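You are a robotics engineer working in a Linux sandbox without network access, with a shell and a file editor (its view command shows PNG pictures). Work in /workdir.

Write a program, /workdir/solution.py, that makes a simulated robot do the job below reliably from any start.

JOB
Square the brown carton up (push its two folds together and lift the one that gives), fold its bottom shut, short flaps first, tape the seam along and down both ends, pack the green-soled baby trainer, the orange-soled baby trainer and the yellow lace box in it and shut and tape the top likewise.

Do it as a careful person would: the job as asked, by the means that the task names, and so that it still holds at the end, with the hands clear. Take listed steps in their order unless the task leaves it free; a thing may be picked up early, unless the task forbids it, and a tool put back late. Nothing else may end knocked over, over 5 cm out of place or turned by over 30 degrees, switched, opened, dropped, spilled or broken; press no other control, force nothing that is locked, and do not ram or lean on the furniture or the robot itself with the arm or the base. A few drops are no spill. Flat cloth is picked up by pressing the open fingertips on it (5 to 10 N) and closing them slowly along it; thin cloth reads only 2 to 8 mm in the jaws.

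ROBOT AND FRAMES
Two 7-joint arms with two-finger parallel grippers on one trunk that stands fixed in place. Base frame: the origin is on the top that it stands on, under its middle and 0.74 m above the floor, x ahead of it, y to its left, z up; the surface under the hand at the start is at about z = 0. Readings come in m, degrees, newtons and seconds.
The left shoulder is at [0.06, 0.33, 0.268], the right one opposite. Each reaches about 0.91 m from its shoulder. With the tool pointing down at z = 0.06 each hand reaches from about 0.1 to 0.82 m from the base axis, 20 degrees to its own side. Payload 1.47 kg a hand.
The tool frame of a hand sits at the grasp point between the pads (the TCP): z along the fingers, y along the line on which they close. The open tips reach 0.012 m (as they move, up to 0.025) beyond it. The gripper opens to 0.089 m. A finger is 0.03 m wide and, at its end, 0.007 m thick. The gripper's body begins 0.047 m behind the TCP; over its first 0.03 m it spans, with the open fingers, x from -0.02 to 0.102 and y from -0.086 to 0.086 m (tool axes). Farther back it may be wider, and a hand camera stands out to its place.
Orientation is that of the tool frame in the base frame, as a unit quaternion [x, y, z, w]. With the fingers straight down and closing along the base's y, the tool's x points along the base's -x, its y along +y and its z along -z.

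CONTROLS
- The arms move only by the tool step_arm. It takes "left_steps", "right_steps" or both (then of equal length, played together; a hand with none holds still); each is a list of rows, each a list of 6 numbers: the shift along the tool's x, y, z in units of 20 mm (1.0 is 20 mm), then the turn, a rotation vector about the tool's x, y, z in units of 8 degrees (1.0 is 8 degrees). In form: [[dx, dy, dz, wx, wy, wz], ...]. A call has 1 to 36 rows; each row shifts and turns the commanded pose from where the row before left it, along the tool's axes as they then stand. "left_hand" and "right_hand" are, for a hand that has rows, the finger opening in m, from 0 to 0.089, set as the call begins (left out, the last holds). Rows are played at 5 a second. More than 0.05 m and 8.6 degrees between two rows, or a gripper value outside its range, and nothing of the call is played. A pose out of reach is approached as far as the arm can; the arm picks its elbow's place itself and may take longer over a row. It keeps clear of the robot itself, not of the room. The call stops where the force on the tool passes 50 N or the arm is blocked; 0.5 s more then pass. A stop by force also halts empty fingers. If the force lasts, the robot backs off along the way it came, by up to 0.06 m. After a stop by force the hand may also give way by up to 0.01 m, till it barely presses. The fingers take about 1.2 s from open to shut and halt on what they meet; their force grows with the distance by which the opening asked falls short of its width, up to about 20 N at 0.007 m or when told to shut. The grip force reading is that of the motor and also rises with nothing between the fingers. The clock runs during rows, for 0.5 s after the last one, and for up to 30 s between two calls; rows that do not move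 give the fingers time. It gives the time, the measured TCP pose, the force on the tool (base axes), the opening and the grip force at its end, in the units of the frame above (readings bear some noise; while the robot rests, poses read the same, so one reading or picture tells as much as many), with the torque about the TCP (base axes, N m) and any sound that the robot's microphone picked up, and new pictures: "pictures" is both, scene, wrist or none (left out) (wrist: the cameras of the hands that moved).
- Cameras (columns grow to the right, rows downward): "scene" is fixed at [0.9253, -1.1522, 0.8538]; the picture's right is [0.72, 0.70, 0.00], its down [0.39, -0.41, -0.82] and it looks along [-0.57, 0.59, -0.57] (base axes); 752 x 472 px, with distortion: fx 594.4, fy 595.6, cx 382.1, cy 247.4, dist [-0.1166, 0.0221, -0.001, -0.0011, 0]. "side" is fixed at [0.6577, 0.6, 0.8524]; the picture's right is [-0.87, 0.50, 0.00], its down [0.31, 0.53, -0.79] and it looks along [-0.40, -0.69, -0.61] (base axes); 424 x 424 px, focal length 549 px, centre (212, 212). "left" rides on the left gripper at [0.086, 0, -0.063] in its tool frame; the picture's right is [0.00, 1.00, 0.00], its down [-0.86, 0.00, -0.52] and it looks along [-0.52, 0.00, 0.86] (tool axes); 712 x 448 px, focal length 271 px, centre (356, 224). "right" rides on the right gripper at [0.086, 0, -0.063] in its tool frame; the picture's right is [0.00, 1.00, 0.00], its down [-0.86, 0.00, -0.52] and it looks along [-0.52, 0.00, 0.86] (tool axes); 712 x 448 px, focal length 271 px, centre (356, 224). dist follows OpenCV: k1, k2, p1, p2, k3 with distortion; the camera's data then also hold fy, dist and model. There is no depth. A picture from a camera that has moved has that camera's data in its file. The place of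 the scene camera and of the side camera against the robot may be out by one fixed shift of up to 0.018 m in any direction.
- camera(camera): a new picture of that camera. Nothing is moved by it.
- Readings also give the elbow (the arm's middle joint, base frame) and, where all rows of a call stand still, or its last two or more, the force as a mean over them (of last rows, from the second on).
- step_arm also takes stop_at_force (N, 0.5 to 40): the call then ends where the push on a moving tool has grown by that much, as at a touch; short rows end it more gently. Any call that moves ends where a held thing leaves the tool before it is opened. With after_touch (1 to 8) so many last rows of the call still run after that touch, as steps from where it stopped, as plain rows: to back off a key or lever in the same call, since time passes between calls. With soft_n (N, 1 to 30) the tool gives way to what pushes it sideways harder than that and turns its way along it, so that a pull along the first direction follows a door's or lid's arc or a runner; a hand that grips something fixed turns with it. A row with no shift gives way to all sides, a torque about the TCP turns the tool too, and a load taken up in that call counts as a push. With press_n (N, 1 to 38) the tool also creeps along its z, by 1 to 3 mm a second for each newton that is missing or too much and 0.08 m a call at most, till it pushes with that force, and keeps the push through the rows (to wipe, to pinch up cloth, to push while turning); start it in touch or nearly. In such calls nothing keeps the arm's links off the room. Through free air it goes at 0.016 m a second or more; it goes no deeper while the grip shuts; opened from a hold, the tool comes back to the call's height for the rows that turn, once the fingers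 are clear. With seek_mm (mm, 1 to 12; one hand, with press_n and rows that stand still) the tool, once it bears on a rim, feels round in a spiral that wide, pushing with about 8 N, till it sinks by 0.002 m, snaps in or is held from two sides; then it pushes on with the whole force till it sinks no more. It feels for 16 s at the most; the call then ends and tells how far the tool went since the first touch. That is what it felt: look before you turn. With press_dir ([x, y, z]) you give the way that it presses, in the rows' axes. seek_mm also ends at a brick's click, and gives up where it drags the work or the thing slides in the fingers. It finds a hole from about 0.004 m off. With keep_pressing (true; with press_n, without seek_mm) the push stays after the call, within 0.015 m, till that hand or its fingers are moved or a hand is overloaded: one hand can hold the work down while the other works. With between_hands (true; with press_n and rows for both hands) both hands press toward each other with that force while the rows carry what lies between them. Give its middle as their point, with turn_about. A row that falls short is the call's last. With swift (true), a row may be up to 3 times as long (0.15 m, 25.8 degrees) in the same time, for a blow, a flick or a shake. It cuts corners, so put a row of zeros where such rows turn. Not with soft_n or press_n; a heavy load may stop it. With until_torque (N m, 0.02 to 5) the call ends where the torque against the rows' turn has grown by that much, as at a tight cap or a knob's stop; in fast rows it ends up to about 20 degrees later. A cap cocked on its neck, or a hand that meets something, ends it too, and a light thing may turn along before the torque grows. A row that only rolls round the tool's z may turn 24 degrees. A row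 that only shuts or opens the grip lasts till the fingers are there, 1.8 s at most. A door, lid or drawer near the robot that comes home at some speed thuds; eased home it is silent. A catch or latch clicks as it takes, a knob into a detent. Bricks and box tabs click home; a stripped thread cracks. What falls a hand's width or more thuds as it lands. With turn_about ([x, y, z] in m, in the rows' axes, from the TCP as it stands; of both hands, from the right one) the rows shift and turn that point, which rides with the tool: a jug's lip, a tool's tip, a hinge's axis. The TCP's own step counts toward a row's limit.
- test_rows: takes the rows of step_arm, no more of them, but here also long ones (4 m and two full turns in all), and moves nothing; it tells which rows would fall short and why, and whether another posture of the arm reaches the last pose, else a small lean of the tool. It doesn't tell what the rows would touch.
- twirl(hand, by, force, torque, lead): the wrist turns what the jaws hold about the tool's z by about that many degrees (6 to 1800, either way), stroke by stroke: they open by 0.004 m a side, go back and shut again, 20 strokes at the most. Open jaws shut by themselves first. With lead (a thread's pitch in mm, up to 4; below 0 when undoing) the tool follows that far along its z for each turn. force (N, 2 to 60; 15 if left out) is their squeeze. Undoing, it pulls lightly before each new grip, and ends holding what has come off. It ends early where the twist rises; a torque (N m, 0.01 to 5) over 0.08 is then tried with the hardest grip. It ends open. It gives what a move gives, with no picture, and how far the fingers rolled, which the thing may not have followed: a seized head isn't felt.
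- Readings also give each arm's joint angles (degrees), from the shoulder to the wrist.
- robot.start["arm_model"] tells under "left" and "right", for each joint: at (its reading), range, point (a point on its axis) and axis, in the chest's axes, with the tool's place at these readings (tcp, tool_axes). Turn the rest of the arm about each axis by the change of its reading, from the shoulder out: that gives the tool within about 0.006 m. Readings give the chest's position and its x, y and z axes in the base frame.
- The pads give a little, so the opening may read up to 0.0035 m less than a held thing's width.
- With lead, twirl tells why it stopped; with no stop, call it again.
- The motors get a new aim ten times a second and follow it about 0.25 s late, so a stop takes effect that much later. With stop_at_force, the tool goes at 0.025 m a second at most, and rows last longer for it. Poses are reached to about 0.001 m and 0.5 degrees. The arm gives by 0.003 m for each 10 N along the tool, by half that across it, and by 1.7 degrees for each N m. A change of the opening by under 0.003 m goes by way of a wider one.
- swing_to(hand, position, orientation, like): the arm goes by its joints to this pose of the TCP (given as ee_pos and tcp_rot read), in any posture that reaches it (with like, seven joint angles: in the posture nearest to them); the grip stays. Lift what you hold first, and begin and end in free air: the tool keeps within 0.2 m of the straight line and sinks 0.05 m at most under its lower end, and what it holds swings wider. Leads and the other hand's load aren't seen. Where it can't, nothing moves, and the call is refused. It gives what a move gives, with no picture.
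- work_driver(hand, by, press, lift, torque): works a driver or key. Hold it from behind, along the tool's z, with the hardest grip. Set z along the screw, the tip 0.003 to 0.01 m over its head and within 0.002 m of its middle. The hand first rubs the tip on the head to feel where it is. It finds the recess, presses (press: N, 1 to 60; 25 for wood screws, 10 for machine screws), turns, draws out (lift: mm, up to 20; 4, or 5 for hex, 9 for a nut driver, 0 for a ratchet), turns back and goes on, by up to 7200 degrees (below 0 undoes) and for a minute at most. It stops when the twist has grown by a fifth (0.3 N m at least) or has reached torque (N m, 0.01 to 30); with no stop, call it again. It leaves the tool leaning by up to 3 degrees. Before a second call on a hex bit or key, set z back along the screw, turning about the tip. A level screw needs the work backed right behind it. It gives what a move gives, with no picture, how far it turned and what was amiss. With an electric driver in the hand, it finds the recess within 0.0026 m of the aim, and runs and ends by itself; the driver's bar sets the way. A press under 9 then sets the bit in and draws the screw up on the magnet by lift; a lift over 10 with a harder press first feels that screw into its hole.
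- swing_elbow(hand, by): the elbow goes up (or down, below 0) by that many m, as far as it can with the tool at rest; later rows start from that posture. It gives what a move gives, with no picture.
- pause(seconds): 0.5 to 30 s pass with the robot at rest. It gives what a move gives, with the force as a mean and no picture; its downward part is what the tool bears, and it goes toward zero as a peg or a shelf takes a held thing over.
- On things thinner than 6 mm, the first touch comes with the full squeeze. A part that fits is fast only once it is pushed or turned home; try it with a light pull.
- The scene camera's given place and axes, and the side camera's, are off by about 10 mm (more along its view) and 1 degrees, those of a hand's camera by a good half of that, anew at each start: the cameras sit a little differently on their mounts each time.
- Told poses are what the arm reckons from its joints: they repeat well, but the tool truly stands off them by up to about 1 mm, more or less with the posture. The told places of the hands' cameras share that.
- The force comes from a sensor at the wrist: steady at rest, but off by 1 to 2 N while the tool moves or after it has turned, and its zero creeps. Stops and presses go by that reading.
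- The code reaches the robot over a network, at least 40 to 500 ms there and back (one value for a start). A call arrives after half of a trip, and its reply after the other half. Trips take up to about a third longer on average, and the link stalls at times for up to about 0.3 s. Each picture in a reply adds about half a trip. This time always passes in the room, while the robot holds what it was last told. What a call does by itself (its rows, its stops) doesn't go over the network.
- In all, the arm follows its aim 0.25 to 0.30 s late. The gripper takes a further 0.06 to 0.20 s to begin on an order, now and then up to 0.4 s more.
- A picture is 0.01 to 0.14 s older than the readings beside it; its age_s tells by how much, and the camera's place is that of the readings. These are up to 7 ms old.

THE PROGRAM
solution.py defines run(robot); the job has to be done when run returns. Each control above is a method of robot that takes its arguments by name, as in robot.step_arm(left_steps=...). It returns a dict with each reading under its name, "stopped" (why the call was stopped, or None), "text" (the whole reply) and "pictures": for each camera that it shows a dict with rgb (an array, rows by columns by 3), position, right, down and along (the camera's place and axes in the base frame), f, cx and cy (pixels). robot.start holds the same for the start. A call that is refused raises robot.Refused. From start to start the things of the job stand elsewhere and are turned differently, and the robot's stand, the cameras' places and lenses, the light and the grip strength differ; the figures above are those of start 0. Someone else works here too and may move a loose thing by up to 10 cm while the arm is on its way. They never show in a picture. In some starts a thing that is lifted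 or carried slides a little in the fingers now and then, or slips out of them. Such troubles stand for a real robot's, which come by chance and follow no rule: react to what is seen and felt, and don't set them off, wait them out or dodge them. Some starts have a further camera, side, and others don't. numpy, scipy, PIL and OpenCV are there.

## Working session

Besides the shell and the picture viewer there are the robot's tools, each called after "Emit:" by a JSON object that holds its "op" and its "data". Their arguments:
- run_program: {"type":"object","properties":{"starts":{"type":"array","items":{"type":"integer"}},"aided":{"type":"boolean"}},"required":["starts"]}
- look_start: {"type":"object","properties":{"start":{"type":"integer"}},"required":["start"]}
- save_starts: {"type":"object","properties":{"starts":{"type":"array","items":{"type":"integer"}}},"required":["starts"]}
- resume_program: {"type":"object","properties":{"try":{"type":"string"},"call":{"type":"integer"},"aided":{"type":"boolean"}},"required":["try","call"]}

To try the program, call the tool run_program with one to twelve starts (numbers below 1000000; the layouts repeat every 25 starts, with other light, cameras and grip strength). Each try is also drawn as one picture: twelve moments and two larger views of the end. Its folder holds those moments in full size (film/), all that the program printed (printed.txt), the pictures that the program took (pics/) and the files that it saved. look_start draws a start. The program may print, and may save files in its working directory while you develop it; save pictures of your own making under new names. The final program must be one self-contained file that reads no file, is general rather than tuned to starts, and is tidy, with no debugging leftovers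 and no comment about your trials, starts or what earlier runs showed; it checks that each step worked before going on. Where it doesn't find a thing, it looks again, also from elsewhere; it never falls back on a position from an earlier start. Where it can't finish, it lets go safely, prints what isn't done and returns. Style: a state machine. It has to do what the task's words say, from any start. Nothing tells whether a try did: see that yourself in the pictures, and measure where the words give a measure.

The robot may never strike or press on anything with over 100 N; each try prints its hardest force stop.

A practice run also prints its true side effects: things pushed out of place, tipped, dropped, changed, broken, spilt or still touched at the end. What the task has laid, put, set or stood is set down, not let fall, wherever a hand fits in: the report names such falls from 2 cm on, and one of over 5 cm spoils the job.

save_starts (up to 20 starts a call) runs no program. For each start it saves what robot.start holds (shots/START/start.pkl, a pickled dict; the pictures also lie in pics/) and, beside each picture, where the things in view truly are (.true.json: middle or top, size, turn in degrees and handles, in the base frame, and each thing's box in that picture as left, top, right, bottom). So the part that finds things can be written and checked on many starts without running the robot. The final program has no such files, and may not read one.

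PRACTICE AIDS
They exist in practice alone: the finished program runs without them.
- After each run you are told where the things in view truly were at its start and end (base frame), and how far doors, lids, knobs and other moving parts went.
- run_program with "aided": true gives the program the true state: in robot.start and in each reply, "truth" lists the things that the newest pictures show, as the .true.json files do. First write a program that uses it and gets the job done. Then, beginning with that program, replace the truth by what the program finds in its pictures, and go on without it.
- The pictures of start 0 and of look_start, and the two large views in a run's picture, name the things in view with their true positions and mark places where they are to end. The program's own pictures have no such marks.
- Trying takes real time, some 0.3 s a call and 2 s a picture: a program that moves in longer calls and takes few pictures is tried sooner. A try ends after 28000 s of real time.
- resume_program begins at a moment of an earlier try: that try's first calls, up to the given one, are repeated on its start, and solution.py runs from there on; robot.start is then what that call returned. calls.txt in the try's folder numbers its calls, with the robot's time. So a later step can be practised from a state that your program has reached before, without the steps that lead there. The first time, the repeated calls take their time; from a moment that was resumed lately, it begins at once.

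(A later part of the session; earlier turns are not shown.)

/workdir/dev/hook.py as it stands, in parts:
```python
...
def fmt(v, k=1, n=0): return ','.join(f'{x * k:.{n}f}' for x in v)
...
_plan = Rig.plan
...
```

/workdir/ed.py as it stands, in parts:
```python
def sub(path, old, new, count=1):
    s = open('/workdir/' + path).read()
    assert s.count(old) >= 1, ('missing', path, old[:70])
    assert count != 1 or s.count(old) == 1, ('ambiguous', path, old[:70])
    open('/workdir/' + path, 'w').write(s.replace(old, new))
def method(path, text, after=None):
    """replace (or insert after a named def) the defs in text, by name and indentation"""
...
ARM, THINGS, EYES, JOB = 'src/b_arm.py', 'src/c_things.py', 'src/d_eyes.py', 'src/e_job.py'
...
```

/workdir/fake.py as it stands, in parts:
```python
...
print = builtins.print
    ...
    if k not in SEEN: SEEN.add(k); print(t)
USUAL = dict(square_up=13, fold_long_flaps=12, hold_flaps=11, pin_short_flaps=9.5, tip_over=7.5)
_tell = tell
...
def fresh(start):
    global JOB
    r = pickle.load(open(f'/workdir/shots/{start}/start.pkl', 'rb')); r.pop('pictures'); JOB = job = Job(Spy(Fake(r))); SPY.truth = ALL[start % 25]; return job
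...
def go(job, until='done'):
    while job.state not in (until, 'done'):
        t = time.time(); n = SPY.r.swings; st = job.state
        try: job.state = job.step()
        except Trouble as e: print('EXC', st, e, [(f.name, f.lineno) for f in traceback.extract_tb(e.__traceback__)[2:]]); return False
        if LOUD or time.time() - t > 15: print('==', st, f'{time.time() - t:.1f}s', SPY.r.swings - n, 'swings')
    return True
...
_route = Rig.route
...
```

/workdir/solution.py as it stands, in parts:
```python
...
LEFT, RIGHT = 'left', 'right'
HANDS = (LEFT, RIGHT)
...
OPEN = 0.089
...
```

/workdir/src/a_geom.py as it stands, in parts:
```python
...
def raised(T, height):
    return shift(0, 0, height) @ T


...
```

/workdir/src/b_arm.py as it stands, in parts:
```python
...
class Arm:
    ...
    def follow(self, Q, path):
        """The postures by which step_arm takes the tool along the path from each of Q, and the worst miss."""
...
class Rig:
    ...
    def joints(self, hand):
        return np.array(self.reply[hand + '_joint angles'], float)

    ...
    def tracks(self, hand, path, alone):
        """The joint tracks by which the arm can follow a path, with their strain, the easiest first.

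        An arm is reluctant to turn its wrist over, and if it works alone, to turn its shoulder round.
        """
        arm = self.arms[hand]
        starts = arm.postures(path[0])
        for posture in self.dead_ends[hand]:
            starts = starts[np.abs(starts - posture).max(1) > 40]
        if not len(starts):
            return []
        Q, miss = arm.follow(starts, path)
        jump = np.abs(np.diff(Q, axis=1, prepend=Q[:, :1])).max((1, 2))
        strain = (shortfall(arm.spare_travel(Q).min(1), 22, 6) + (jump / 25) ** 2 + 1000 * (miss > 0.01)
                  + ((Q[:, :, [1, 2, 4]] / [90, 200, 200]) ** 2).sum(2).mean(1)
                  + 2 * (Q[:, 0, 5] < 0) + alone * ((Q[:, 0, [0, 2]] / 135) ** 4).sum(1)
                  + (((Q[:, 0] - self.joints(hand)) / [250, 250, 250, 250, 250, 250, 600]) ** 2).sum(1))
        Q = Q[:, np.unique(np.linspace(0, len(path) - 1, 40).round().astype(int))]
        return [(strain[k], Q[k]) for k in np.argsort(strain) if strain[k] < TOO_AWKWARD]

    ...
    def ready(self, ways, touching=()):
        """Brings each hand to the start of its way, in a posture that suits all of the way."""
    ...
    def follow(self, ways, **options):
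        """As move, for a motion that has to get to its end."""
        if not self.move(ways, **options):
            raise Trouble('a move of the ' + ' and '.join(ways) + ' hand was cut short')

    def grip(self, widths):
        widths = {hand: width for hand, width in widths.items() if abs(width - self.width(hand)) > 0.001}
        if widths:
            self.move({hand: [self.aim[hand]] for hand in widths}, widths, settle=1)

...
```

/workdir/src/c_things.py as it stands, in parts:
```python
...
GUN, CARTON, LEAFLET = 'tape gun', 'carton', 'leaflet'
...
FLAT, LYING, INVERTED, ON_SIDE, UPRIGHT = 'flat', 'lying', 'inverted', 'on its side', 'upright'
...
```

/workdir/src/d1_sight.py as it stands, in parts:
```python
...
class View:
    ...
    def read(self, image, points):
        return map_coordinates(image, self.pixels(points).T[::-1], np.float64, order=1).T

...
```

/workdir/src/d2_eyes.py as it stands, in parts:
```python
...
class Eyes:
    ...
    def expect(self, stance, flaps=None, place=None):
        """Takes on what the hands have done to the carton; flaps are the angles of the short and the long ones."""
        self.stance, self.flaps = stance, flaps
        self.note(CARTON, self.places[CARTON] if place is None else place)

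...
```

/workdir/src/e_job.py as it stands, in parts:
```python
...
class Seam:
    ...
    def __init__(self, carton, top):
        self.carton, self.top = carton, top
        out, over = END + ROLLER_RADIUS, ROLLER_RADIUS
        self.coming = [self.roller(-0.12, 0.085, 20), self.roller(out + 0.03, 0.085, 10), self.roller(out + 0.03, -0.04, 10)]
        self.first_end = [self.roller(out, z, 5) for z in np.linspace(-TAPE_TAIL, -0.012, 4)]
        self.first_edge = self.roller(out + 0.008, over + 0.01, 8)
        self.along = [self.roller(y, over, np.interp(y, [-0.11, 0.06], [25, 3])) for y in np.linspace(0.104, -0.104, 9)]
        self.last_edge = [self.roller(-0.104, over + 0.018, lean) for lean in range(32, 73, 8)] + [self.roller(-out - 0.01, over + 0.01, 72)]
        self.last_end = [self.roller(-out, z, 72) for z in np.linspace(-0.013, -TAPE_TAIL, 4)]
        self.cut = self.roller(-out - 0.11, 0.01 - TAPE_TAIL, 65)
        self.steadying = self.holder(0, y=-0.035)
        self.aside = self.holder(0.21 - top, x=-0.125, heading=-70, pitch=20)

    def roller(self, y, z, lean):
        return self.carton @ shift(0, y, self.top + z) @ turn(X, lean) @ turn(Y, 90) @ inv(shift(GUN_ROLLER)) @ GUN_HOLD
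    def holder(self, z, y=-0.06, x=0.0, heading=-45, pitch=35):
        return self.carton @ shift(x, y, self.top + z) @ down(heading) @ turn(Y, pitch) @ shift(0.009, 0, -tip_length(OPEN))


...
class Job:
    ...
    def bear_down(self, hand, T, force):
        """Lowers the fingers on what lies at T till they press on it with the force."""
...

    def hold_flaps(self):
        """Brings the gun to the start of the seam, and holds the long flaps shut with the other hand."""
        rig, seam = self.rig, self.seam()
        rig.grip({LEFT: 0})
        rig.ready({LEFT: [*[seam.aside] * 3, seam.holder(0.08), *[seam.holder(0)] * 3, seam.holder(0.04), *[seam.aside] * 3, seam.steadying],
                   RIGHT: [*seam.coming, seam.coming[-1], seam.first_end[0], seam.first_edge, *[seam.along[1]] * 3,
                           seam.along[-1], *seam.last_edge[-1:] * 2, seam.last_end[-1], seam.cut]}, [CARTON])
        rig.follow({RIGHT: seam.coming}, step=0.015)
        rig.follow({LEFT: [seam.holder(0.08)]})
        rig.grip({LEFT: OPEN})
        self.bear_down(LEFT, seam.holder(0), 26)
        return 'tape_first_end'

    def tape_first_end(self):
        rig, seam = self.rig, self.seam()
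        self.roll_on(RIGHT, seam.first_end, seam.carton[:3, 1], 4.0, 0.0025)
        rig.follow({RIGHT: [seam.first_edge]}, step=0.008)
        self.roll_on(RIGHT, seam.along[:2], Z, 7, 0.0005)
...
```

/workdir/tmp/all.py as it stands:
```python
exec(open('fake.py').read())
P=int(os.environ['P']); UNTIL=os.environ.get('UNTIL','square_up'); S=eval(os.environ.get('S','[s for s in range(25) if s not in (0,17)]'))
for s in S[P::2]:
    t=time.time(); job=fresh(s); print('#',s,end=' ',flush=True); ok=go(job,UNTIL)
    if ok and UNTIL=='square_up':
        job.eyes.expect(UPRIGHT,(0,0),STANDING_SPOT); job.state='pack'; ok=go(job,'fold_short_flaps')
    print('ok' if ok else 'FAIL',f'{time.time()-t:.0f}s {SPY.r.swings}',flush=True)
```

```bash
cd /workdir && cat ed.py && cat dev/hook.py && cat dev/judge.py && cat lg res mk
```

```text
def sub(path, old, new, count=1):
    s = open('/workdir/' + path).read()
    assert s.count(old) >= 1, ('missing', path, old[:70])
    assert count != 1 or s.count(old) == 1, ('ambiguous', path, old[:70])
    open('/workdir/' + path, 'w').write(s.replace(old, new))
def method(path, text, after=None):
    """replace (or insert after a named def) the defs in text, by name and indentation"""
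    import re
    s = open('/workdir/' + path).read(); text = text.strip('\n'); ind = len(text) - len(text.lstrip(' '))
    def span(name):
        m = list(re.finditer(r'^%sdef %s\(' % (' ' * ind, name), s, re.M))
        if not m: return None
        assert len(m) == 1, name
        e = re.search(r'\n+(?= {0,%d}\S)|\n*\Z' % ind, s[m[0].end():]); return m[0].start(), m[0].end() + e.start()
    for part in re.split(r'\n+(?=%sdef )' % (' ' * ind), text):
        name = re.match(r' *def (\w+)', part)[1]; sp = span(name)
        if sp: s = s[:sp[0]] + part + s[sp[1]:]
        else: e = span(after)[1]; s = s[:e] + ('\n\n' if ind else '\n\n\n') + part + s[e:]
        after = name
    open('/workdir/' + path, 'w').write(s)
def drop(path, name, ind=4):
    import re
    s = open('/workdir/' + path).read(); m = re.search(r'^%sdef %s\(' % (' ' * ind, name), s, re.M)
    e = re.search(r'\n+(?= {0,%d}\S)|\n*\Z' % ind, s[m.end():]); open('/workdir/' + path, 'w').write(s[:m.start()].rstrip('\n') + s[m.end() + e.start():])
ARM, THINGS, EYES, JOB = 'src/b_arm.py', 'src/c_things.py', 'src/d_eyes.py', 'src/e_job.py'
SIGHT='src/d1_sight.py'; EYES='src/d2_eyes.py'


# ======== dev only
import builtins, pickle, base64, time, traceback, json
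np.set_printoptions(precision=3, suppress=True, linewidth=220)
def log(*a):
    with open('log.txt', 'a') as f: builtins.print(*a, file=f)
def fmt(v, k=1, n=0): return ','.join(f'{x * k:.{n}f}' for x in v)
class Spy:
    def __init__(s, robot):
        s.r = robot; s.start = robot.start; s.Refused = robot.Refused; s.truth = {}; s.fresh = {}; s.t = robot.start['time']; s.n = 0; s.note(robot.start)
        global SPY; SPY = s
    def note(s, rep):
        s.t = rep.get('time', s.t)
        if rep.get('truth'):
            s.fresh = {t['name']: t for t in rep['truth']}; s.truth.update(s.fresh)
    def brief(s):
        o = [f"{''.join(w[0] for w in n.split()[2:])}={t['now']:.0f}" for n, t in s.fresh.items() if 'now' in t and abs(t['now']) > 2.5 and n not in ('brown carton right wall', 'brown carton back wall')]
        c = s.fresh.get('brown carton')
        return ' '.join(sorted(o)) + (f" C {fmt(c['centre'], 1000)} y{c['yaw']:.0f} t{c['tilt']}" if c else '')
    def __getattr__(s, name):
        def call(**a):
            try: rep = getattr(s.r, name)(**a)
            except s.Refused as e:
                log(f'  {s.t:.0f} REFUSED {name} {e}')
                if name == 'swing_to':
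                    h = a['hand']; Q = np.linspace(JOB.rig.joints(h), a['like'], 5); c = (*JOB.rig.clearance(h, Q), JOB.rig.spacing(h, Q))
                    log('     ', h, fmt(Q[0]), '->', fmt(Q[-1]), 'own', fmt(c[0], 1000), 'room', fmt(c[1], 1000), 'mut', fmt(c[2], 1000), 'z', fmt(JOB.rig.arms[h].frames(Q)[1][:, 7, 2], 1000))
                raise
            s.note(rep); s.n += 1
            if name in ('step_arm', 'swing_to'):
                hs = [a['hand']] if name == 'swing_to' else [h for h in HANDS if h + '_steps' in a]
                odd = [l[:260] for l in rep['text'].split('\n') if 'heard' in l or 'reach' in l] + (['touch' if 'as was asked' in rep['stopped'] else rep['stopped'][:130]] if rep['stopped'] else [])
                if name == 'swing_to':
                    off = np.abs(np.array(rep[hs[0] + '_joint angles']) - a['like']).max()
                    if off > 6: odd.append(f'off {fmt(a["like"])} got {fmt(rep[hs[0] + "_joint angles"])} from {fmt(JOB.rig.joints(hs[0]))}')
                if odd or (VERBOSE and name == 'step_arm'):
                    log(f'  {s.n}', name[:2], *[f"{h[0]} {fmt(rep[h + '_ee_pos'], 1000)} F {fmt(rep[h + '_ft_force'])} w{rep[h + '_width'] * 1000:.0f} |" for h in hs], s.brief() if VERBOSE > 1 else '', *odd)
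            return rep
        return call
_plan = Rig.plan
def tell(rig, ways, touching, c, tr, tag=''):
    log(f'    plan {tag} {c:.1f}', *([] if tr is None else [f"mut {ball_gap(*rig.balls(LEFT, tr[LEFT]), *rig.balls(RIGHT, tr[RIGHT])).min() * 1000:.0f}"] + [f"| {h[0]} {fmt(tr[h][0])} o/r {fmt([d.min() for d in rig.clearance(h, tr[h], touching)], 1000)} lim {rig.arms[h].spare_travel(tr[h]).min():.0f}" for h in ways]))
def plan(self, ways, touching=(), *a):
    c, tr = _plan(self, ways, touching, *a); st = traceback.extract_stack()
    if c > PLAN_LIMIT * len(ways) and st[-2].name == 'ready': tell(self, ways, touching, c, tr, st[-3 - (st[-3].name == 'ready_alone')].name)
    return c, tr
Rig.plan = plan; PLAN_LIMIT = 3
VERBOSE = 1
MEMORY = None; STOP_AT = None; MAX_STEPS = 60
_step = Job.step
def step(self):
    global MAX_STEPS
    MAX_STEPS -= 1
    mem = dict(job={k: v for k, v in vars(self).items() if k not in ('rig', 'eyes')}, eyes={k: v for k, v in vars(self.eyes).items() if k not in ('rig', 'views')},
               rig={k: getattr(self.rig, k) for k in ('aim', 'load')}, obstacles={n: [(b.frame, b.half) for b in g] for n, g in self.rig.obstacles.items() if n not in ('mast', 'fence')}, truth=SPY.truth, n=SPY.n, reply={k: v for k, v in self.rig.reply.items() if k != 'pictures'})
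    pickle.dump(mem, open(f'mem_{SPY.n:04d}_{self.state}.pkl', 'wb'))
    log(f'== {self.state} t={SPY.t:.0f} call {SPY.n}')
    if self.state == STOP_AT or MAX_STEPS < 0: return 'done'
    try: return _step(self)
    except Trouble as e: log('EXC', [f.name for f in traceback.extract_tb(e.__traceback__)[2:]], e); raise
Job.step = step
def run(robot):
    global JOB
    JOB = job = Job(Spy(robot))
    if MEMORY:
        import zlib
        m = pickle.loads(zlib.decompress(base64.b64decode(MEMORY))); vars(job).update(m['job']); vars(job.eyes).update(m['eyes']); vars(job.rig).update(m['rig']); SPY.truth = {**m['truth'], **SPY.truth}; SPY.n = m.get('n', 0)
        job.rig.obstacles.update({n: [Block(f, *np.c_[-h, h]) for f, h in g] for n, g in m['obstacles'].items()})
    try: main(job)
    except Exception as e: log('EXC', repr(e), [(f.name, f.line[:60]) for f in traceback.extract_tb(e.__traceback__)[5:]])
def main(job):
    job.state = START_AT or job.state; job.run()
START_AT = None
TRUE_NAME = {GREEN: 'green-soled baby trainer', ORANGE: 'orange-soled baby trainer', LACES: 'yellow lace box', GUN: 'red tape gun', CARTON: 'brown carton', LEAFLET: 'leaflet'}
def true_place(name, shape='flat'):
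    t = SPY.truth[TRUE_NAME[name]]; T = on_table(*t['centre'][:2], t['yaw'])
    if name == CARTON and shape not in (FLAT, LYING):
        a = np.array(t['centre']); b = np.array(SPY.truth['brown carton back wall']['centre']); c = (a + b) / 2
        d = np.array(SPY.truth['brown carton left wall']['centre']) - SPY.truth['brown carton right wall']['centre']
        return on_table(c[0], c[1], np.degrees(np.arctan2(d[1], d[0])) - 90) @ shift(-0.0355 * (shape == ON_SIDE), 0, 0)
    if name in (GREEN, ORANGE, CARTON): return T @ turn(Z, 90)
    if name == LEAFLET: return T @ turn(Z, 90) @ shift(-0.0965, 0, 0)
    return T
def verr(name, T, stance=FLAT):
    try: E = inv(true_place(name, stance)) @ T
    except KeyError: return 0, 0, 0
    return E[0, 3] * 1000, E[1, 3] * 1000, wrap(yaw_of(E), 180 if name == LACES else 360)
_search, _locate, _find, _survey, _inc = search, locate, Eyes.find, Eyes.survey, Eyes.in_carton
def search(*a):
    global LAST_SEARCH; LAST_SEARCH = _search(*a); return LAST_SEARCH
def locate(*a):
    global LAST_FIT; LAST_FIT = _locate(*a); return LAST_FIT
def keep(tag, views, **more):
    import zlib
    pickle.dump(dict(views=[dict(hand=v.hand, n=v.n, clear=np.packbits(v.clear)) for v in views], mounts=JOB.eyes.mounts, greys=JOB.eyes.greys, truth=SPY.truth, stance=JOB.eyes.stance, flaps=JOB.eyes.flaps, places=dict(JOB.eyes.places), state=JOB.state, **more), open(f'see_{SPY.n:04d}_{tag[:5].strip()}.pkl', 'wb'))
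_view = Eyes.view; PICS = 0
def view(self, hand):
    global PICS; v = _view(self, hand); PICS += 1; v.n = PICS; return v
def find(self, name, views, area, yaws):
    keep(name, views, name=name, area=area, yaws=yaws)
    ok = _find(self, name, views, area, yaws); e = verr(name, self.places[name], self.stance) if ok else (0, 0, 0)
    odd = not ok or LAST_FIT[0] < .6 or norm(np.subtract(e[:2], (2, -5) if name == GUN else 0)) > 4.5 and SPY.truth or abs(e[2]) > 3
    log('    SEE' if odd else '    see', name[:6], self.stance if name == CARTON else '', *([fmt(self.places[name][:2, 3], 1000), f'{yaw_of(self.places[name]):.0f}'] if ok else ['NO']), f's{LAST_SEARCH[1]:.2f} q{LAST_FIT[0]:.2f} e', fmt(e), fmt(LAST_FIT[2] * ([57] + [1] * 4)[:len(LAST_FIT[2])]) if ok else '', SPY.brief() if name == CARTON and VERBOSE > 1 else '')
    return ok
def survey(self, names):
    try: return _survey(self, names)
    finally: log('    see leaflet', fmt(verr(LEAFLET, self.places[LEAFLET])) if LEAFLET in self.places else None)
def in_carton(self, name, hand):
    ok = _inc(self, name, hand); t = SPY.truth.get(TRUE_NAME[name], {})
    log('    see' if ok else '    SEE', 'inside', name[:6], ok, f's{LAST_SEARCH[1]:.2f}', fmt(apply(inv(self.places[CARTON]), t.get('centre', (0, 0, 0))), 1000), t.get('tilt')); return ok or LENIENT
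LENIENT = False
Eyes.view, Eyes.find, Eyes.survey, Eyes.in_carton = view, find, survey, in_carton
#!/bin/bash
# logs of the newest run (all starts)
cd /workdir; n=${R:-$(ls runs | tail -1 | cut -c1-3)}; for d in runs/${n}*; do echo "# $d"; grep -E "${1:-.}" $d/log.txt | cut -c1-${W:-200} | tail -${N:-60}; done
#!/usr/bin/env python3
# ./res RUN STATE [k] -> writes dev/mem.py, prints the call number
import sys, glob, base64, zlib
d = glob.glob(f'/workdir/runs/{sys.argv[1]}*')[0]; fs = sorted(glob.glob(f'{d}/mem_*_{sys.argv[2]}.pkl')); f = fs[int(sys.argv[3]) if len(sys.argv) > 3 else 0]
print(d.split('/')[-1], 'call', int(f.split('mem_')[1][:4]))
open('/workdir/dev/mem.py', 'w').write(f'MEMORY = {base64.b64encode(zlib.compress(open(f, "rb").read()))!r}\n')
#!/bin/bash
# ./mk            final program;  ./mk a b ..  program + dev/hook.py + dev/a.py + dev/b.py
cd /workdir; cat src/*.py $( [ $# -gt 0 ] && echo dev/hook.py; for a in "$@"; do echo dev/$a.py; done) > solution.py; python3 -m py_compile solution.py
```

```bash
cd /workdir && cat src/d1_sight.py
```

```text
# ---------------------------------------------------------------- pictures

# Ranges of hue, saturation and brightness, once the bare table is made a grey of brightness 1.
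COLOURS = {'card': ((14, 46), (0.23, 1), (0.12, 9)), 'yellow': ((41, 64), (0.36, 1), (0.35, 9)),
           'red': ((-18, 14), (0.36, 1), (0.25, 9)), 'orange': ((10, 38), (0.48, 1), (0.4, 9)),
           'green': ((70, 150), (0.22, 1), (0.35, 9)), 'black': ((-180, 180), (0, 0.4), (0, 0.5)),
           'white': ((-180, 180), (0, 0.2), (1.1, 9)), 'grey': ((-180, 180), (0, 0.2), (0.48, 1.32))}
PLAIN_GREY = np.full(3, 160.0)
SPHERE = np.array([p / norm(p) for p in corners([(-1, 0, 1)] * 3) if p.any()])


class View:
    """One picture from a hand's camera, sorted into colours."""

    def __init__(self, hand, picture, balls, mount, grey):
        self.hand, self.rgb, self.focal = hand, picture['rgb'], picture['f']
        self.centre = np.array([picture['cx'], picture['cy']]) - 0.5
        self.told = shift(picture['position'])
        self.told[:3, :3] = np.column_stack([picture[axis] for axis in ('right', 'down', 'along')])
        self.adjust(mount, grey)
        hidden = np.zeros(self.rgb.shape[:2], np.uint8)
        for points in balls[:, None, :3] + (balls[:, 3, None, None] + 0.006) * SPHERE:
            if apply(self.back, points)[:, 2].min() > 0.01:
                cv2.fillConvexPoly(hidden, cv2.convexHull(self.pixels(points).astype(np.int32)), 1)
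        self.clear = hidden == 0

    def adjust(self, mount, grey):
        """Takes on how the camera truly sits on its mount, and the colour in which it shows the table."""
        self.pose = self.told @ mount
        self.back = inv(self.pose)
        self.hsv = cv2.cvtColor(cv2.GaussianBlur((self.rgb / grey).astype(np.float32), (0, 0), 0.7), cv2.COLOR_RGB2HSV)
        self.hsv[..., 0] = wrap(self.hsv[..., 0])

    def pixels(self, points):
        seen = apply(self.back, points)
        return self.centre + self.focal * seen[..., :2] / np.maximum(seen[..., 2:], 1e-3)

    def rays(self, pixels):
        rays = np.c_[(pixels - self.centre) / self.focal, np.ones(len(pixels))]
        return rays / norm(rays, axis=1, keepdims=True)

    def read(self, image, points):
        return map_coordinates(image, self.pixels(points).T[::-1], np.float64, order=1).T

    def sees(self, points):
        return self.read(self.clear, points) > 0.99

    def mask(self, colour):
        if colour.startswith('not '):
            return ~self.mask(colour[4:])
        return cv2.inRange(self.hsv, *np.array(COLOURS[colour], float).T) > 0

    def edge_distance(self, colour):
        """For each pixel how far it lies outside the patches of a colour; below 0 inside."""
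        patches = cv2.morphologyEx((self.mask(colour) & self.clear).astype(np.uint8), cv2.MORPH_CLOSE, np.ones((3, 3)))
        outlines = cv2.findContours(patches, cv2.RETR_EXTERNAL, cv2.CHAIN_APPROX_SIMPLE)[0]
        filled = cv2.drawContours(0 * patches, [c for c in outlines if cv2.contourArea(c) > 40], -1, 1, -1)
        outside, inside = (cv2.distanceTransform(m, cv2.DIST_L2, cv2.DIST_MASK_PRECISE) for m in (1 - filled, filled | ~self.clear))
        return cv2.GaussianBlur(np.clip(outside - inside + filled - 0.5, -50, 50), (0, 0), 1)

    def outline(self, parts):
        """Points along the visible outline of some convex parts, as weights on the parts' corners."""
        points = np.vstack(parts)
        pixels, unit = self.pixels(points).astype(np.float32), np.eye(len(points))
        indices = np.split(np.arange(len(points)), np.cumsum([len(part) for part in parts])[:-1])
        rings = [k[cv2.convexHull(pixels[k], returnPoints=False).ravel()] for k in indices]
        weights = []
        for ring in rings:
            for i, j in zip(ring, np.roll(ring, 1)):
                count = int(np.clip(norm(pixels[i] - pixels[j]) / 5, 1, 40))
                for share in (np.arange(count) + 0.5) / count:
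                    weight = share * unit[i] + (1 - share) * unit[j]
                    if all(cv2.pointPolygonTest(pixels[other], weight @ pixels, True) < 0.5 for other in rings if other is not ring):
                        weights.append(weight)
        weights = np.reshape(weights, (-1, len(points)))
        return weights[self.sees(weights @ points)]


def share_of(views, colour, points):
    """For each point the share of the views seeing it that show the colour there; NaN if none sees it."""
    seen = np.array([view.sees(points) for view in views])
    shown = np.array([view.read(view.mask(colour), points) for view in views])
    return (shown * seen).sum(0) / np.where(seen.any(0), seen.sum(0), np.nan)


def search(views, marks, area, yaws):
    """The pose on the table at which the marks, pairs of a colour and points, match the views best."""
    cell = 0.005
    margin = int(max(norm(points[:, :2], axis=1).max() for _, points in marks) / cell) + 2
    xs, ys = (np.arange(low - margin * cell, high + margin * cell, cell) for low, high in area)
    size = len(xs) - 2 * margin, len(ys) - 2 * margin
    scores = np.ones((len(yaws), *size))
    for colour, points in marks:
        shares = share_of(views, colour, np.stack(np.meshgrid(xs, ys, points[0, 2], indexing='ij'), -1)[:, :, 0])
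        shares = cv2.GaussianBlur(np.nan_to_num(shares, nan=0.8 if colour.startswith('not') else 0.2), (0, 0), 0.7)
        for k, yaw in enumerate(yaws):
            offsets = np.round(apply(turn(Z, yaw), points)[:, :2] / cell).astype(int) + margin
            scores[k] *= np.mean([shares[i:i + size[0], j:j + size[1]] for i, j in offsets], 0)
    k, i, j = np.unravel_index(scores.argmax(), scores.shape)
    return on_table(xs[i + margin], ys[j + margin], yaws[k]), scores.max() ** (1 / len(marks))


def fit_outline(views, colour, parts_at, spreads):
    """Finds the values, each within about its spread of 0, for which the outline of parts_at(*values) runs
    round the patches of a colour. Returns them with the share of the outline that does."""
    edges = [view.edge_distance(colour) for view in views]

    def misses(values, outlines):
        points = np.vstack(parts_at(*values * spreads))
        return np.concatenate([view.read(edge, weights @ points) for view, edge, weights in zip(views, edges, outlines)])

    values = np.zeros(len(spreads))
    for tolerance in (6, 3, 1.5, 1):
        outlines = [view.outline(parts_at(*values * spreads)) for view in views]
        values = least_squares(lambda values: np.r_[misses(values, outlines), values], values, loss='cauchy',
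                               f_scale=tolerance, xtol=1e-3, max_nfev=25).x
    left = misses(values, outlines)
    return values * spreads, np.count_nonzero(np.abs(left) < 3) / max(len(left), 20)


def crossing(view_a, rays_a, view_b, rays_b, mounts):
    """Where pairs of rays from two views meet, by how many pixels they miss, and the sine of their angle."""
    A, B = view_a.told @ mounts[view_a.hand], view_b.told @ mounts[view_b.hand]
    a, b, base = rays_a @ A[:3, :3].T, rays_b @ B[:3, :3].T, B[:3, 3] - A[:3, 3]
    normal = np.cross(a, b)
    sine = norm(normal, axis=1) + 1e-9
    depth = (np.cross(base, b) * normal).sum(1) / sine ** 2
    return A[:3, 3] + depth[:, None] * a, view_a.focal * (normal @ base) / sine / np.clip(depth, 0.01, 0.6), sine


def match_features(views):
    """For each two views the rays to the features that both show."""
    found = []
    for view in views:
        keys, descriptors = cv2.SIFT_create(contrastThreshold=0.015).detectAndCompute(view.rgb, view.clear.astype(np.uint8))
        if len(keys) > 2:
            found.append((view, view.rays(np.array([key.pt for key in keys]) - 0.25), descriptors))
    pairs = []
    for (view_a, rays_a, seen_a), (view_b, rays_b, seen_b) in itertools.combinations(found, 2):
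        matches = [m for m, n in cv2.BFMatcher().knnMatch(seen_a, seen_b, 2) if m.distance < 0.8 * n.distance]
        a, b = rays_a[[m.queryIdx for m in matches]], rays_b[[m.trainIdx for m in matches]]
        _, miss, sine = crossing(view_a, a, view_b, b, dict.fromkeys(HANDS, BASE))
        good = (np.abs(miss) < 14) & (sine > 0.12)
        pairs.append((view_a, a[good], view_b, b[good]))
    return pairs


def calibrate(pairs):
    """How each camera must be off its told place for the rays to the same features to meet."""
    def mounts(values):
        return {hand: shift(v[:3] * 0.005) @ turn(v[3:], 0.5) for hand, v in zip(HANDS, values.reshape(2, 6))}

    values = np.zeros(12)
    for tolerance in (3, 1, 0.5):
        values = least_squares(lambda v: np.concatenate([crossing(*pair, mounts(v))[1] for pair in pairs] + [0.3 * v]),
                               values, loss='cauchy', f_scale=tolerance, xtol=1e-3).x
    return mounts(values)


def table_grey(views):
    pixels = np.vstack([cv2.blur(view.rgb, (5, 5))[view.clear][::7] for view in views]) + 1.0
    grey = PLAIN_GREY
    for tint in (1.4, 1.12, 1.08):
        ratios = pixels / grey
        grey = np.median(pixels[(ratios.max(1) < tint * ratios.min(1)) & (ratios.min(1) > 0.55)], axis=0)
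    return grey


def find_leaflet(pairs, mounts):
    """The leaflet's pose, from the features that lie in a plane leaning as its face does; None if too few do."""
    points = np.vstack([p[(np.abs(miss) < 1) & (sine > 0.2)] for p, miss, sine in (crossing(*pair, mounts) for pair in pairs)])
    points = points[Block(BASE, (-0.5, 0.65), (-0.9, 0.45), (0.02, 0.28)).distance(points) < 0]
    face, heading = points[:0], 0
    for yaw in range(0, 360, 2):
        depths = points @ (turn(Z, yaw) @ turn(Y, LEAFLET_LEAN))[:3, 0]
        for near in np.abs(depths - depths[::5, None]) < 0.005:
            if near.sum() > len(face):
                face, heading = points[near], yaw
    if len(face) < 25:
        return None
    x, y, z = apply(turn(Z, -heading), face).T
    slope, offset = np.polyfit(y, x - z * sin(LEAFLET_LEAN) / cos(LEAFLET_LEAN), 1)
    middles = np.arange(y.min(), y.max(), 0.002)
    covered = (np.abs(y - middles[:, None]) < LEAFLET_WIDTH / 2).sum(1)
    middle = middles[covered >= covered.max() - 1].mean()
    return turn(Z, heading) @ on_table(offset + slope * middle, middle, -np.degrees(slope))


def locate(views, looks, area, yaws, guesses=()):
    """Where a thing is: (how well it fits, pose, further values of its shape)."""
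    found, score = search(views, looks.marks, area, yaws)
    best = 0, None, None
    for start in [found, *guesses] if score > 0.45 else guesses:
        values, fit = fit_outline(views, looks.colour, lambda *v: [apply(start @ on_table(*v[:3]), part) for part in looks.parts(*v[3:])],
                                  np.array([0.02, 0.02, 10, *looks.spreads]))
        if fit > best[0]:
            best = fit, start @ on_table(*values[:3]), values[3:]
    return best


def facing_sheet(views, sheet):
    """The flat carton's outline is the same either way round, but the slots between its upper flaps are not."""
    def slot_brightness(T):
        lines = [apply(T, corners(((-0.11, -0.09, -0.07, 0.07, 0.09, 0.11), [LENGTH / 2 - WIDTH + off], [0.01])))
                 for off in np.arange(-0.008, 0.009, 0.001)]
        return min(np.concatenate([view.read(view.hsv[..., 2], line)[view.sees(line)] for view in views] + [[1]]).mean() for line in lines)

    return min(sheet, sheet @ on_table(0, -WIDTH, 180), key=slot_brightness)
```

```bash
cd /workdir && python3 - <<'EOF'
exec(open('ed.py').read())
method(JOB, '''
    def hold_flaps(self):
        """Brings the gun to the start of the seam, and holds the long flaps shut with the other hand."""
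        rig, seam = self.rig, self.seam()
        rig.grip({LEFT: 0})
        stages = [(seam.waiting, seam.coming[0]), *((seam.aside, T) for T in seam.coming), (seam.holder(0.08), seam.coming[-1]),
                  *((seam.holder(0), T) for T in (seam.first_end[0], seam.first_edge, seam.along[1])),
                  (seam.holder(0.04), seam.along[1]), *((seam.aside, T) for T in (seam.along[1], seam.along[-1], seam.last_edge[-1])),
                  *((seam.steadying, T) for T in (seam.last_edge[-1], seam.last_end[-1], seam.cut))]
        rig.ready(dict(zip(HANDS, zip(*stages))), [CARTON])
        rig.follow({LEFT: [seam.aside]})
        rig.follow({RIGHT: seam.coming}, step=0.015)
        rig.follow({LEFT: [seam.holder(0.08)]})
        rig.grip({LEFT: OPEN})
        self.bear_down(LEFT, seam.holder(0), 26)
        return 'tape_first_end'
''')
sub(JOB, "        self.aside = self.holder(0.21 - top, x=-0.125, heading=-70, pitch=20)\n", "        self.aside = self.holder(0.21 - top, x=-0.125, heading=-70, pitch=20)\n        self.waiting = self.holder(0.3 - top, x=-0.04, y=0.1)\n")
EOF
S="[9,1,3,7]" UNTIL=done T=400 ./par tmp/all.py | cut -c1-170
```

```text
# 9     plan hold_flaps 20.7 mut 20 | l -49,43,149,139,125,-68,-105 o/r 94,14 lim 26 | r -5,-17,6,90,28,134,10 o/r 73,82 lim 44
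   !! hold_flaps:651 r own 73 room 134 mut 13 lim 44 q 19,12,36,83,23,97,53
    plan hold_flaps 13.4 mut 34 | l -49,43,149,139,125,-68,-105 o/r 94,14 lim 26 | r -17,-24,16,108,27,126,0 o/r 89,56 lim 49
ok 39s 161
# 3     plan hold_flaps 20.7 mut 20 | l -49,43,149,139,125,-68,-105 o/r 94,14 lim 26 | r -5,-17,6,90,28,134,10 o/r 73,89 lim 44
    plan hold_flaps 13.4 mut 34 | l -49,43,149,139,125,-68,-105 o/r 94,14 lim 26 | r -17,-24,16,108,27,126,0 o/r 89,57 lim 49
ok 24s 155
# 1     plan hold_flaps 20.7 mut 20 | l -49,43,149,139,125,-68,-105 o/r 94,14 lim 26 | r -5,-17,6,90,28,134,10 o/r 73,89 lim 44
   !! hold_flaps:651 r own 73 room 134 mut 13 lim 44 q 19,12,36,83,23,97,53
    plan hold_flaps 13.4 mut 34 | l -49,43,149,139,125,-68,-105 o/r 94,14 lim 26 | r -17,-24,16,108,27,126,0 o/r 89,57 lim 49
ok 23s 139
# 7     plan hold_flaps 20.7 mut 20 | l -49,43,149,139,125,-68,-105 o/r 94,14 lim 26 | r -5,-17,6,90,28,134,10 o/r 73,88 lim 44
    plan hold_flaps 13.4 mut 34 | l -49,43,149,139,125,-68,-105 o/r 94,14 lim 26 | r -17,-24,16,108,27,126,0 o/r 89,54 lim 49
ok 19s 152
```

```bash
cd /workdir && cat > tmp/w.py <<'EOF'
exec(open('fake.py').read())
P=int(os.environ['P'])
job=fresh(9); go(job,'hold_flaps')
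if P: job.eyes.expect(UPRIGHT,(87,47))
rig=job.rig; seam=job.seam(); rig.grip({LEFT:0})
print(fmt(rig.joints(LEFT)), fmt(rig.joints(RIGHT)))
def st(w):
    return [*w, *((seam.aside, T) for T in seam.coming), (seam.holder(0.08), seam.coming[-1]),
                  *((seam.holder(0), T) for T in (seam.first_end[0], seam.first_edge, seam.along[1])),
                  (seam.holder(0.04), seam.along[1]), *((seam.aside, T) for T in (seam.along[1], seam.along[-1], seam.last_edge[-1])),
                  *((seam.steadying, T) for T in (seam.last_edge[-1], seam.last_end[-1], seam.cut))]
top=seam.top
C={'none':None}
for z,x,y,h,p in [(.3,-.125,-.06,-70,20),(.3,-.08,0,-70,20),(.3,-.04,.05,-70,20),(.3,-.04,.05,-45,35),(.3,-.0,.05,-45,35),(.36,-.06,.0,-60,20),(.36,-.1,.0,-70,10),(.3,-.1,.04,-70,20),(.36,-.02,.06,-45,10)]:
    C[z,x,y,h,p]=seam.holder(z-top,x=x,y=y,heading=h,pitch=p)
for k,w in C.items():
    ways=dict(zip(HANDS,zip(*st([] if w is None else [(w,seam.coming[0])]))))
    c,tr=_plan(rig,ways,[CARTON]); print(k,end='');_tell(rig,ways,[CARTON],c,tr)
    if tr: print('      route',[ (lambda r: r and len(r))(_route(rig,LEFT,tr[LEFT][0],a)) for a in (0,2)])
EOF
./par tmp/w.py | cut -c1-190
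```

```text
== clear_bench 18.1s 10 swings
-5,-44,0,132,0,92,-5 -56,-31,-11,129,-35,88,-75
none    plan  6.9 mut 43 | l 19,15,73,110,152,-49,-145 o/r 125,40 lim 22 | r -5,-17,6,90,28,134,10 o/r 73,93 lim 44
      route [3, 4]
(0.3, -0.125, -0.06, -70, 20)    plan  7.1 mut 43 | l 15,15,80,97,155,-63,-150 o/r 104,39 lim 20 | r -5,-17,6,90,28,134,10 o/r 73,82 lim 44
      route [1, 2]
(0.3, -0.08, 0, -70, 20)    plan  25.0 mut 10 | l -17,27,113,109,144,-66,-145 o/r 98,33 lim 29 | r -5,-17,6,90,28,134,10 o/r 73,82 lim 44
      route [1, 2]
(0.3, -0.04, 0.05, -70, 20)    plan  inf
(0.3, -0.04, 0.05, -45, 35)    plan  23.3 mut 15 | l -43,33,142,131,125,-64,-105 o/r 102,17 lim 31 | r -5,-17,6,90,28,134,10 o/r 73,82 lim 44
      route [2, 2]
(0.3, -0.0, 0.05, -45, 35)    plan  inf
(0.36, -0.06, 0.0, -60, 20)    plan  inf
(0.36, -0.1, 0.0, -70, 10)    plan  16.0 mut 27 | l 9,16,81,86,161,-82,-160 o/r 72,40 lim 13 | r -5,-17,6,90,28,134,10 o/r 73,82 lim 44
      route [1, 2]
(0.3, -0.1, 0.04, -70, 20)    plan  13.0 mut 33 | l -35,27,131,117,148,-65,-145 o/r 100,40 lim 14 | r -5,-17,6,90,28,134,10 o/r 73,82 lim 44
      route [2, 2]
(0.36, -0.02, 0.06, -45, 10)    plan  inf
-5,-44,0,132,0,92,-5 -56,-31,-11,129,-35,88,-75
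none    plan  7.1 mut 44 | l 19,15,73,110,152,-49,-145 o/r 112,31 lim 23 | r -17,-24,16,108,27,126,0 o/r 89,67 lim 49
      route [1, 2]
(0.3, -0.125, -0.06, -70, 20)    plan  7.6 mut 43 | l 15,15,80,97,155,-63,-150 o/r 104,31 lim 20 | r -17,-24,16,108,27,126,0 o/r 89,56 lim 50
      route [1, 2]
(0.3, -0.08, 0, -70, 20)    plan  10.5 mut 35 | l -21,23,113,108,149,-64,-150 o/r 102,31 lim 24 | r -17,-24,16,108,27,126,0 o/r 89,56 lim 50
      route [1, 2]
(0.3, -0.04, 0.05, -70, 20)    plan  16.5 mut 23 | l -33,34,123,115,142,-68,-150 o/r 96,31 lim 25 | r -17,-24,16,108,27,126,0 o/r 89,56 lim 49
      route [2, 2]
(0.3, -0.04, 0.05, -45, 35)    plan  16.7 mut 25 | l -43,33,142,131,125,-64,-105 o/r 102,17 lim 31 | r -17,-24,16,108,27,126,0 o/r 89,56 lim 49
      route [2, 2]
(0.3, -0.0, 0.05, -45, 35)    plan  21.0 mut 16 | l -50,31,139,128,128,-59,-115 o/r 108,31 lim 24 | r -17,-24,16,108,27,126,0 o/r 89,56 lim 49
      route [2, 2]
(0.36, -0.06, 0.0, -60, 20)    plan  10.3 mut 36 | l -18,16,106,95,155,-73,-150 o/r 88,31 lim 20 | r -17,-24,16,108,27,126,0 o/r 89,56 lim 49
      route [1, 2]
(0.36, -0.1, 0.0, -70, 10)    plan  9.6 mut 44 | l 9,16,81,86,161,-82,-160 o/r 72,31 lim 13 | r -17,-24,16,108,27,126,0 o/r 89,56 lim 49
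      route [1, 2]
(0.3, -0.1, 0.04, -70, 20)    plan  7.6 mut 43 | l -29,31,129,118,143,-68,-140 o/r 96,31 lim 27 | r -17,-24,16,108,27,126,0 o/r 89,56 lim 49
      route [1, 2]
(0.36, -0.02, 0.06, -45, 10)    plan  21.8 mut 18 | l -21,13,95,92,162,-81,-150 o/r 73,31 lim 13 | r -17,-24,16,108,27,126,0 o/r 89,56 lim 49
      route [2, 2]
```

```bash
cd /workdir && python3 - <<'EOF'
exec(open('ed.py').read())
sub(JOB, "        self.waiting = self.holder(0.3 - top, x=-0.04, y=0.1)\n", "")
sub(JOB, "stages = [(seam.waiting, seam.coming[0]), *((seam.aside, T) for T in seam.coming), (seam.holder(0.08), seam.coming[-1]),\n                  *((seam.holder(0), T)", "stages = [(raised(seam.aside, 0.09), seam.coming[0]), *((seam.aside, T) for T in seam.coming),\n                  (seam.holder(0.08), seam.coming[-1]), *((seam.holder(0), T)")
EOF
UNTIL=done T=560 ./par tmp/all.py | cut -c1-170
```

```text
# 1    !! tape_last_end:679 l own 134 room 56 mut 135 lim 4 q 5,-8,61,109,171,-43,-152
ok 25s 141
# 3 ok 34s 157
# 5 ok 29s 153
# 7 ok 24s 154
# 9 == clear_bench 16.5s 10 swings
ok 43s 163
# 11     plan lay_down 4.2 mut 450 | r 102,-36,-58,155,142,-53,105 o/r 89,45 lim 22
    route r 5 4s 59,27,21,105,-12,50,-4 > 102,-36,-58,155,142,-53,105 153,89,38,50,51,461 4
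ok 39s 170
# 13     plan lay_down 12.4 mut 22 | r 62,25,26,105,-32,55,-75 o/r 153,31 lim 74
ok 39s 154
# 15 ok 23s 148
# 18 ok 21s 153
# 20 ok 25s 155
# 22     plan slide 7.1 mut 32 | r 14,46,72,133,-47,13,70 o/r 96,26 lim 40
ok 26s 155
# 24 ok 34s 157
# 2    !! tape_last_end:679 l own 134 room 56 mut 135 lim 4 q 5,-8,61,109,171,-43,-152
ok 27s 155
# 4 ok 25s 159
# 6     plan pick 6.0 mut 225 | l 7,22,63,146,153,-74,10 o/r 52,30 lim 21
    route l none 4s 12,29,59,146,148,-72,16 > 61,20,-53,122,-2,88,155 52,147,28,46,225,421 4
    route l none 4s 12,29,59,146,148,-72,16 > -99,-44,102,121,16,91,135 52,141,28,46,225,338 4
    route l none 4s 12,29,59,146,148,-72,16 > 84,64,-87,119,29,98,120 52,129,28,46,225,263 4
    route l none 4s 12,29,59,146,148,-72,16 > -97,-87,83,117,41,111,105 52,110,28,30,225,222 4
EXC clear_bench the work is out of reach for the left arm [('clear_bench', 203), ('set_aside', 306), ('lay_down', 311), ('ready_alone', 395), ('ready', 380)]
FAIL 22s 18
# 8 ok 25s 160
# 10 ok 27s 154
# 12 ok 29s 159
# 14 ok 24s 150
# 16 ok 29s 154
# 19 ok 29s 159
# 21 ok 24s 146
# 23 ok 19s 151
```

```bash
cd /workdir && python3 - <<'EOF'
exec(open('ed.py').read())
sub(ARM, "+ 2 * (Q[:, 0, 5] < 0) + alone *", "+ (2 + 6 * alone) * (Q[:, 0, 5] < 0) + alone *")
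EOF
sed -i 's/hold_flaps=11/hold_flaps=8/' fake.py; S="[1,2,6,11,13,22]" UNTIL=done T=560 ./par tmp/all.py | cut -c1-170
```

```text
# 1    !! tape_last_end:679 l own 134 room 56 mut 135 lim 4 q 5,-8,61,109,171,-43,-152
    plan fold_last_flap 9.2 mut 57 | r 4,-42,36,146,-130,-54,-80 o/r 83,77 lim 26
ok 31s 141
# 6     plan pick 7.3 mut 279 | l 31,-32,32,162,-7,85,150 o/r 52,30 lim 9
== clear_bench 22.3s 16 swings
    plan take_gun 4.7 mut 280 | r -65,-97,-101,168,-44,82,-80 o/r 67,21 lim 13
    plan fold_last_flap 9.2 mut 57 | r 4,-42,36,146,-130,-54,-80 o/r 83,77 lim 26
    plan take_gun 4.7 mut 280 | r -65,-97,-101,168,-44,82,-80 o/r 67,21 lim 13
ok 60s 160
# 13     plan lay_down 12.4 mut 22 | r 62,25,26,105,-32,55,-75 o/r 153,31 lim 74
    plan fold_last_flap 9.2 mut 57 | r 4,-42,36,146,-130,-54,-80 o/r 83,77 lim 26
ok 43s 154
# 2    !! tape_last_end:679 l own 134 room 56 mut 135 lim 4 q 5,-8,61,109,171,-43,-152
    plan fold_last_flap 9.2 mut 57 | r 4,-42,36,146,-130,-54,-80 o/r 83,77 lim 26
ok 43s 155
# 11     plan fold_last_flap 9.2 mut 57 | r 4,-42,36,146,-130,-54,-80 o/r 83,77 lim 26
ok 48s 162
# 22     plan slide 7.1 mut 32 | r 14,46,72,133,-47,13,70 o/r 96,26 lim 40
    plan fold_last_flap 9.2 mut 57 | r 4,-42,36,146,-130,-54,-80 o/r 83,77 lim 26
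ok 35s 155
```

```bash
cd /workdir && sed -i 's/pin_short_flaps=9.5/pin_short_flaps=9.5, fold_last_flap=10/' fake.py && ./mk judge t
```

```text
(no output)
```

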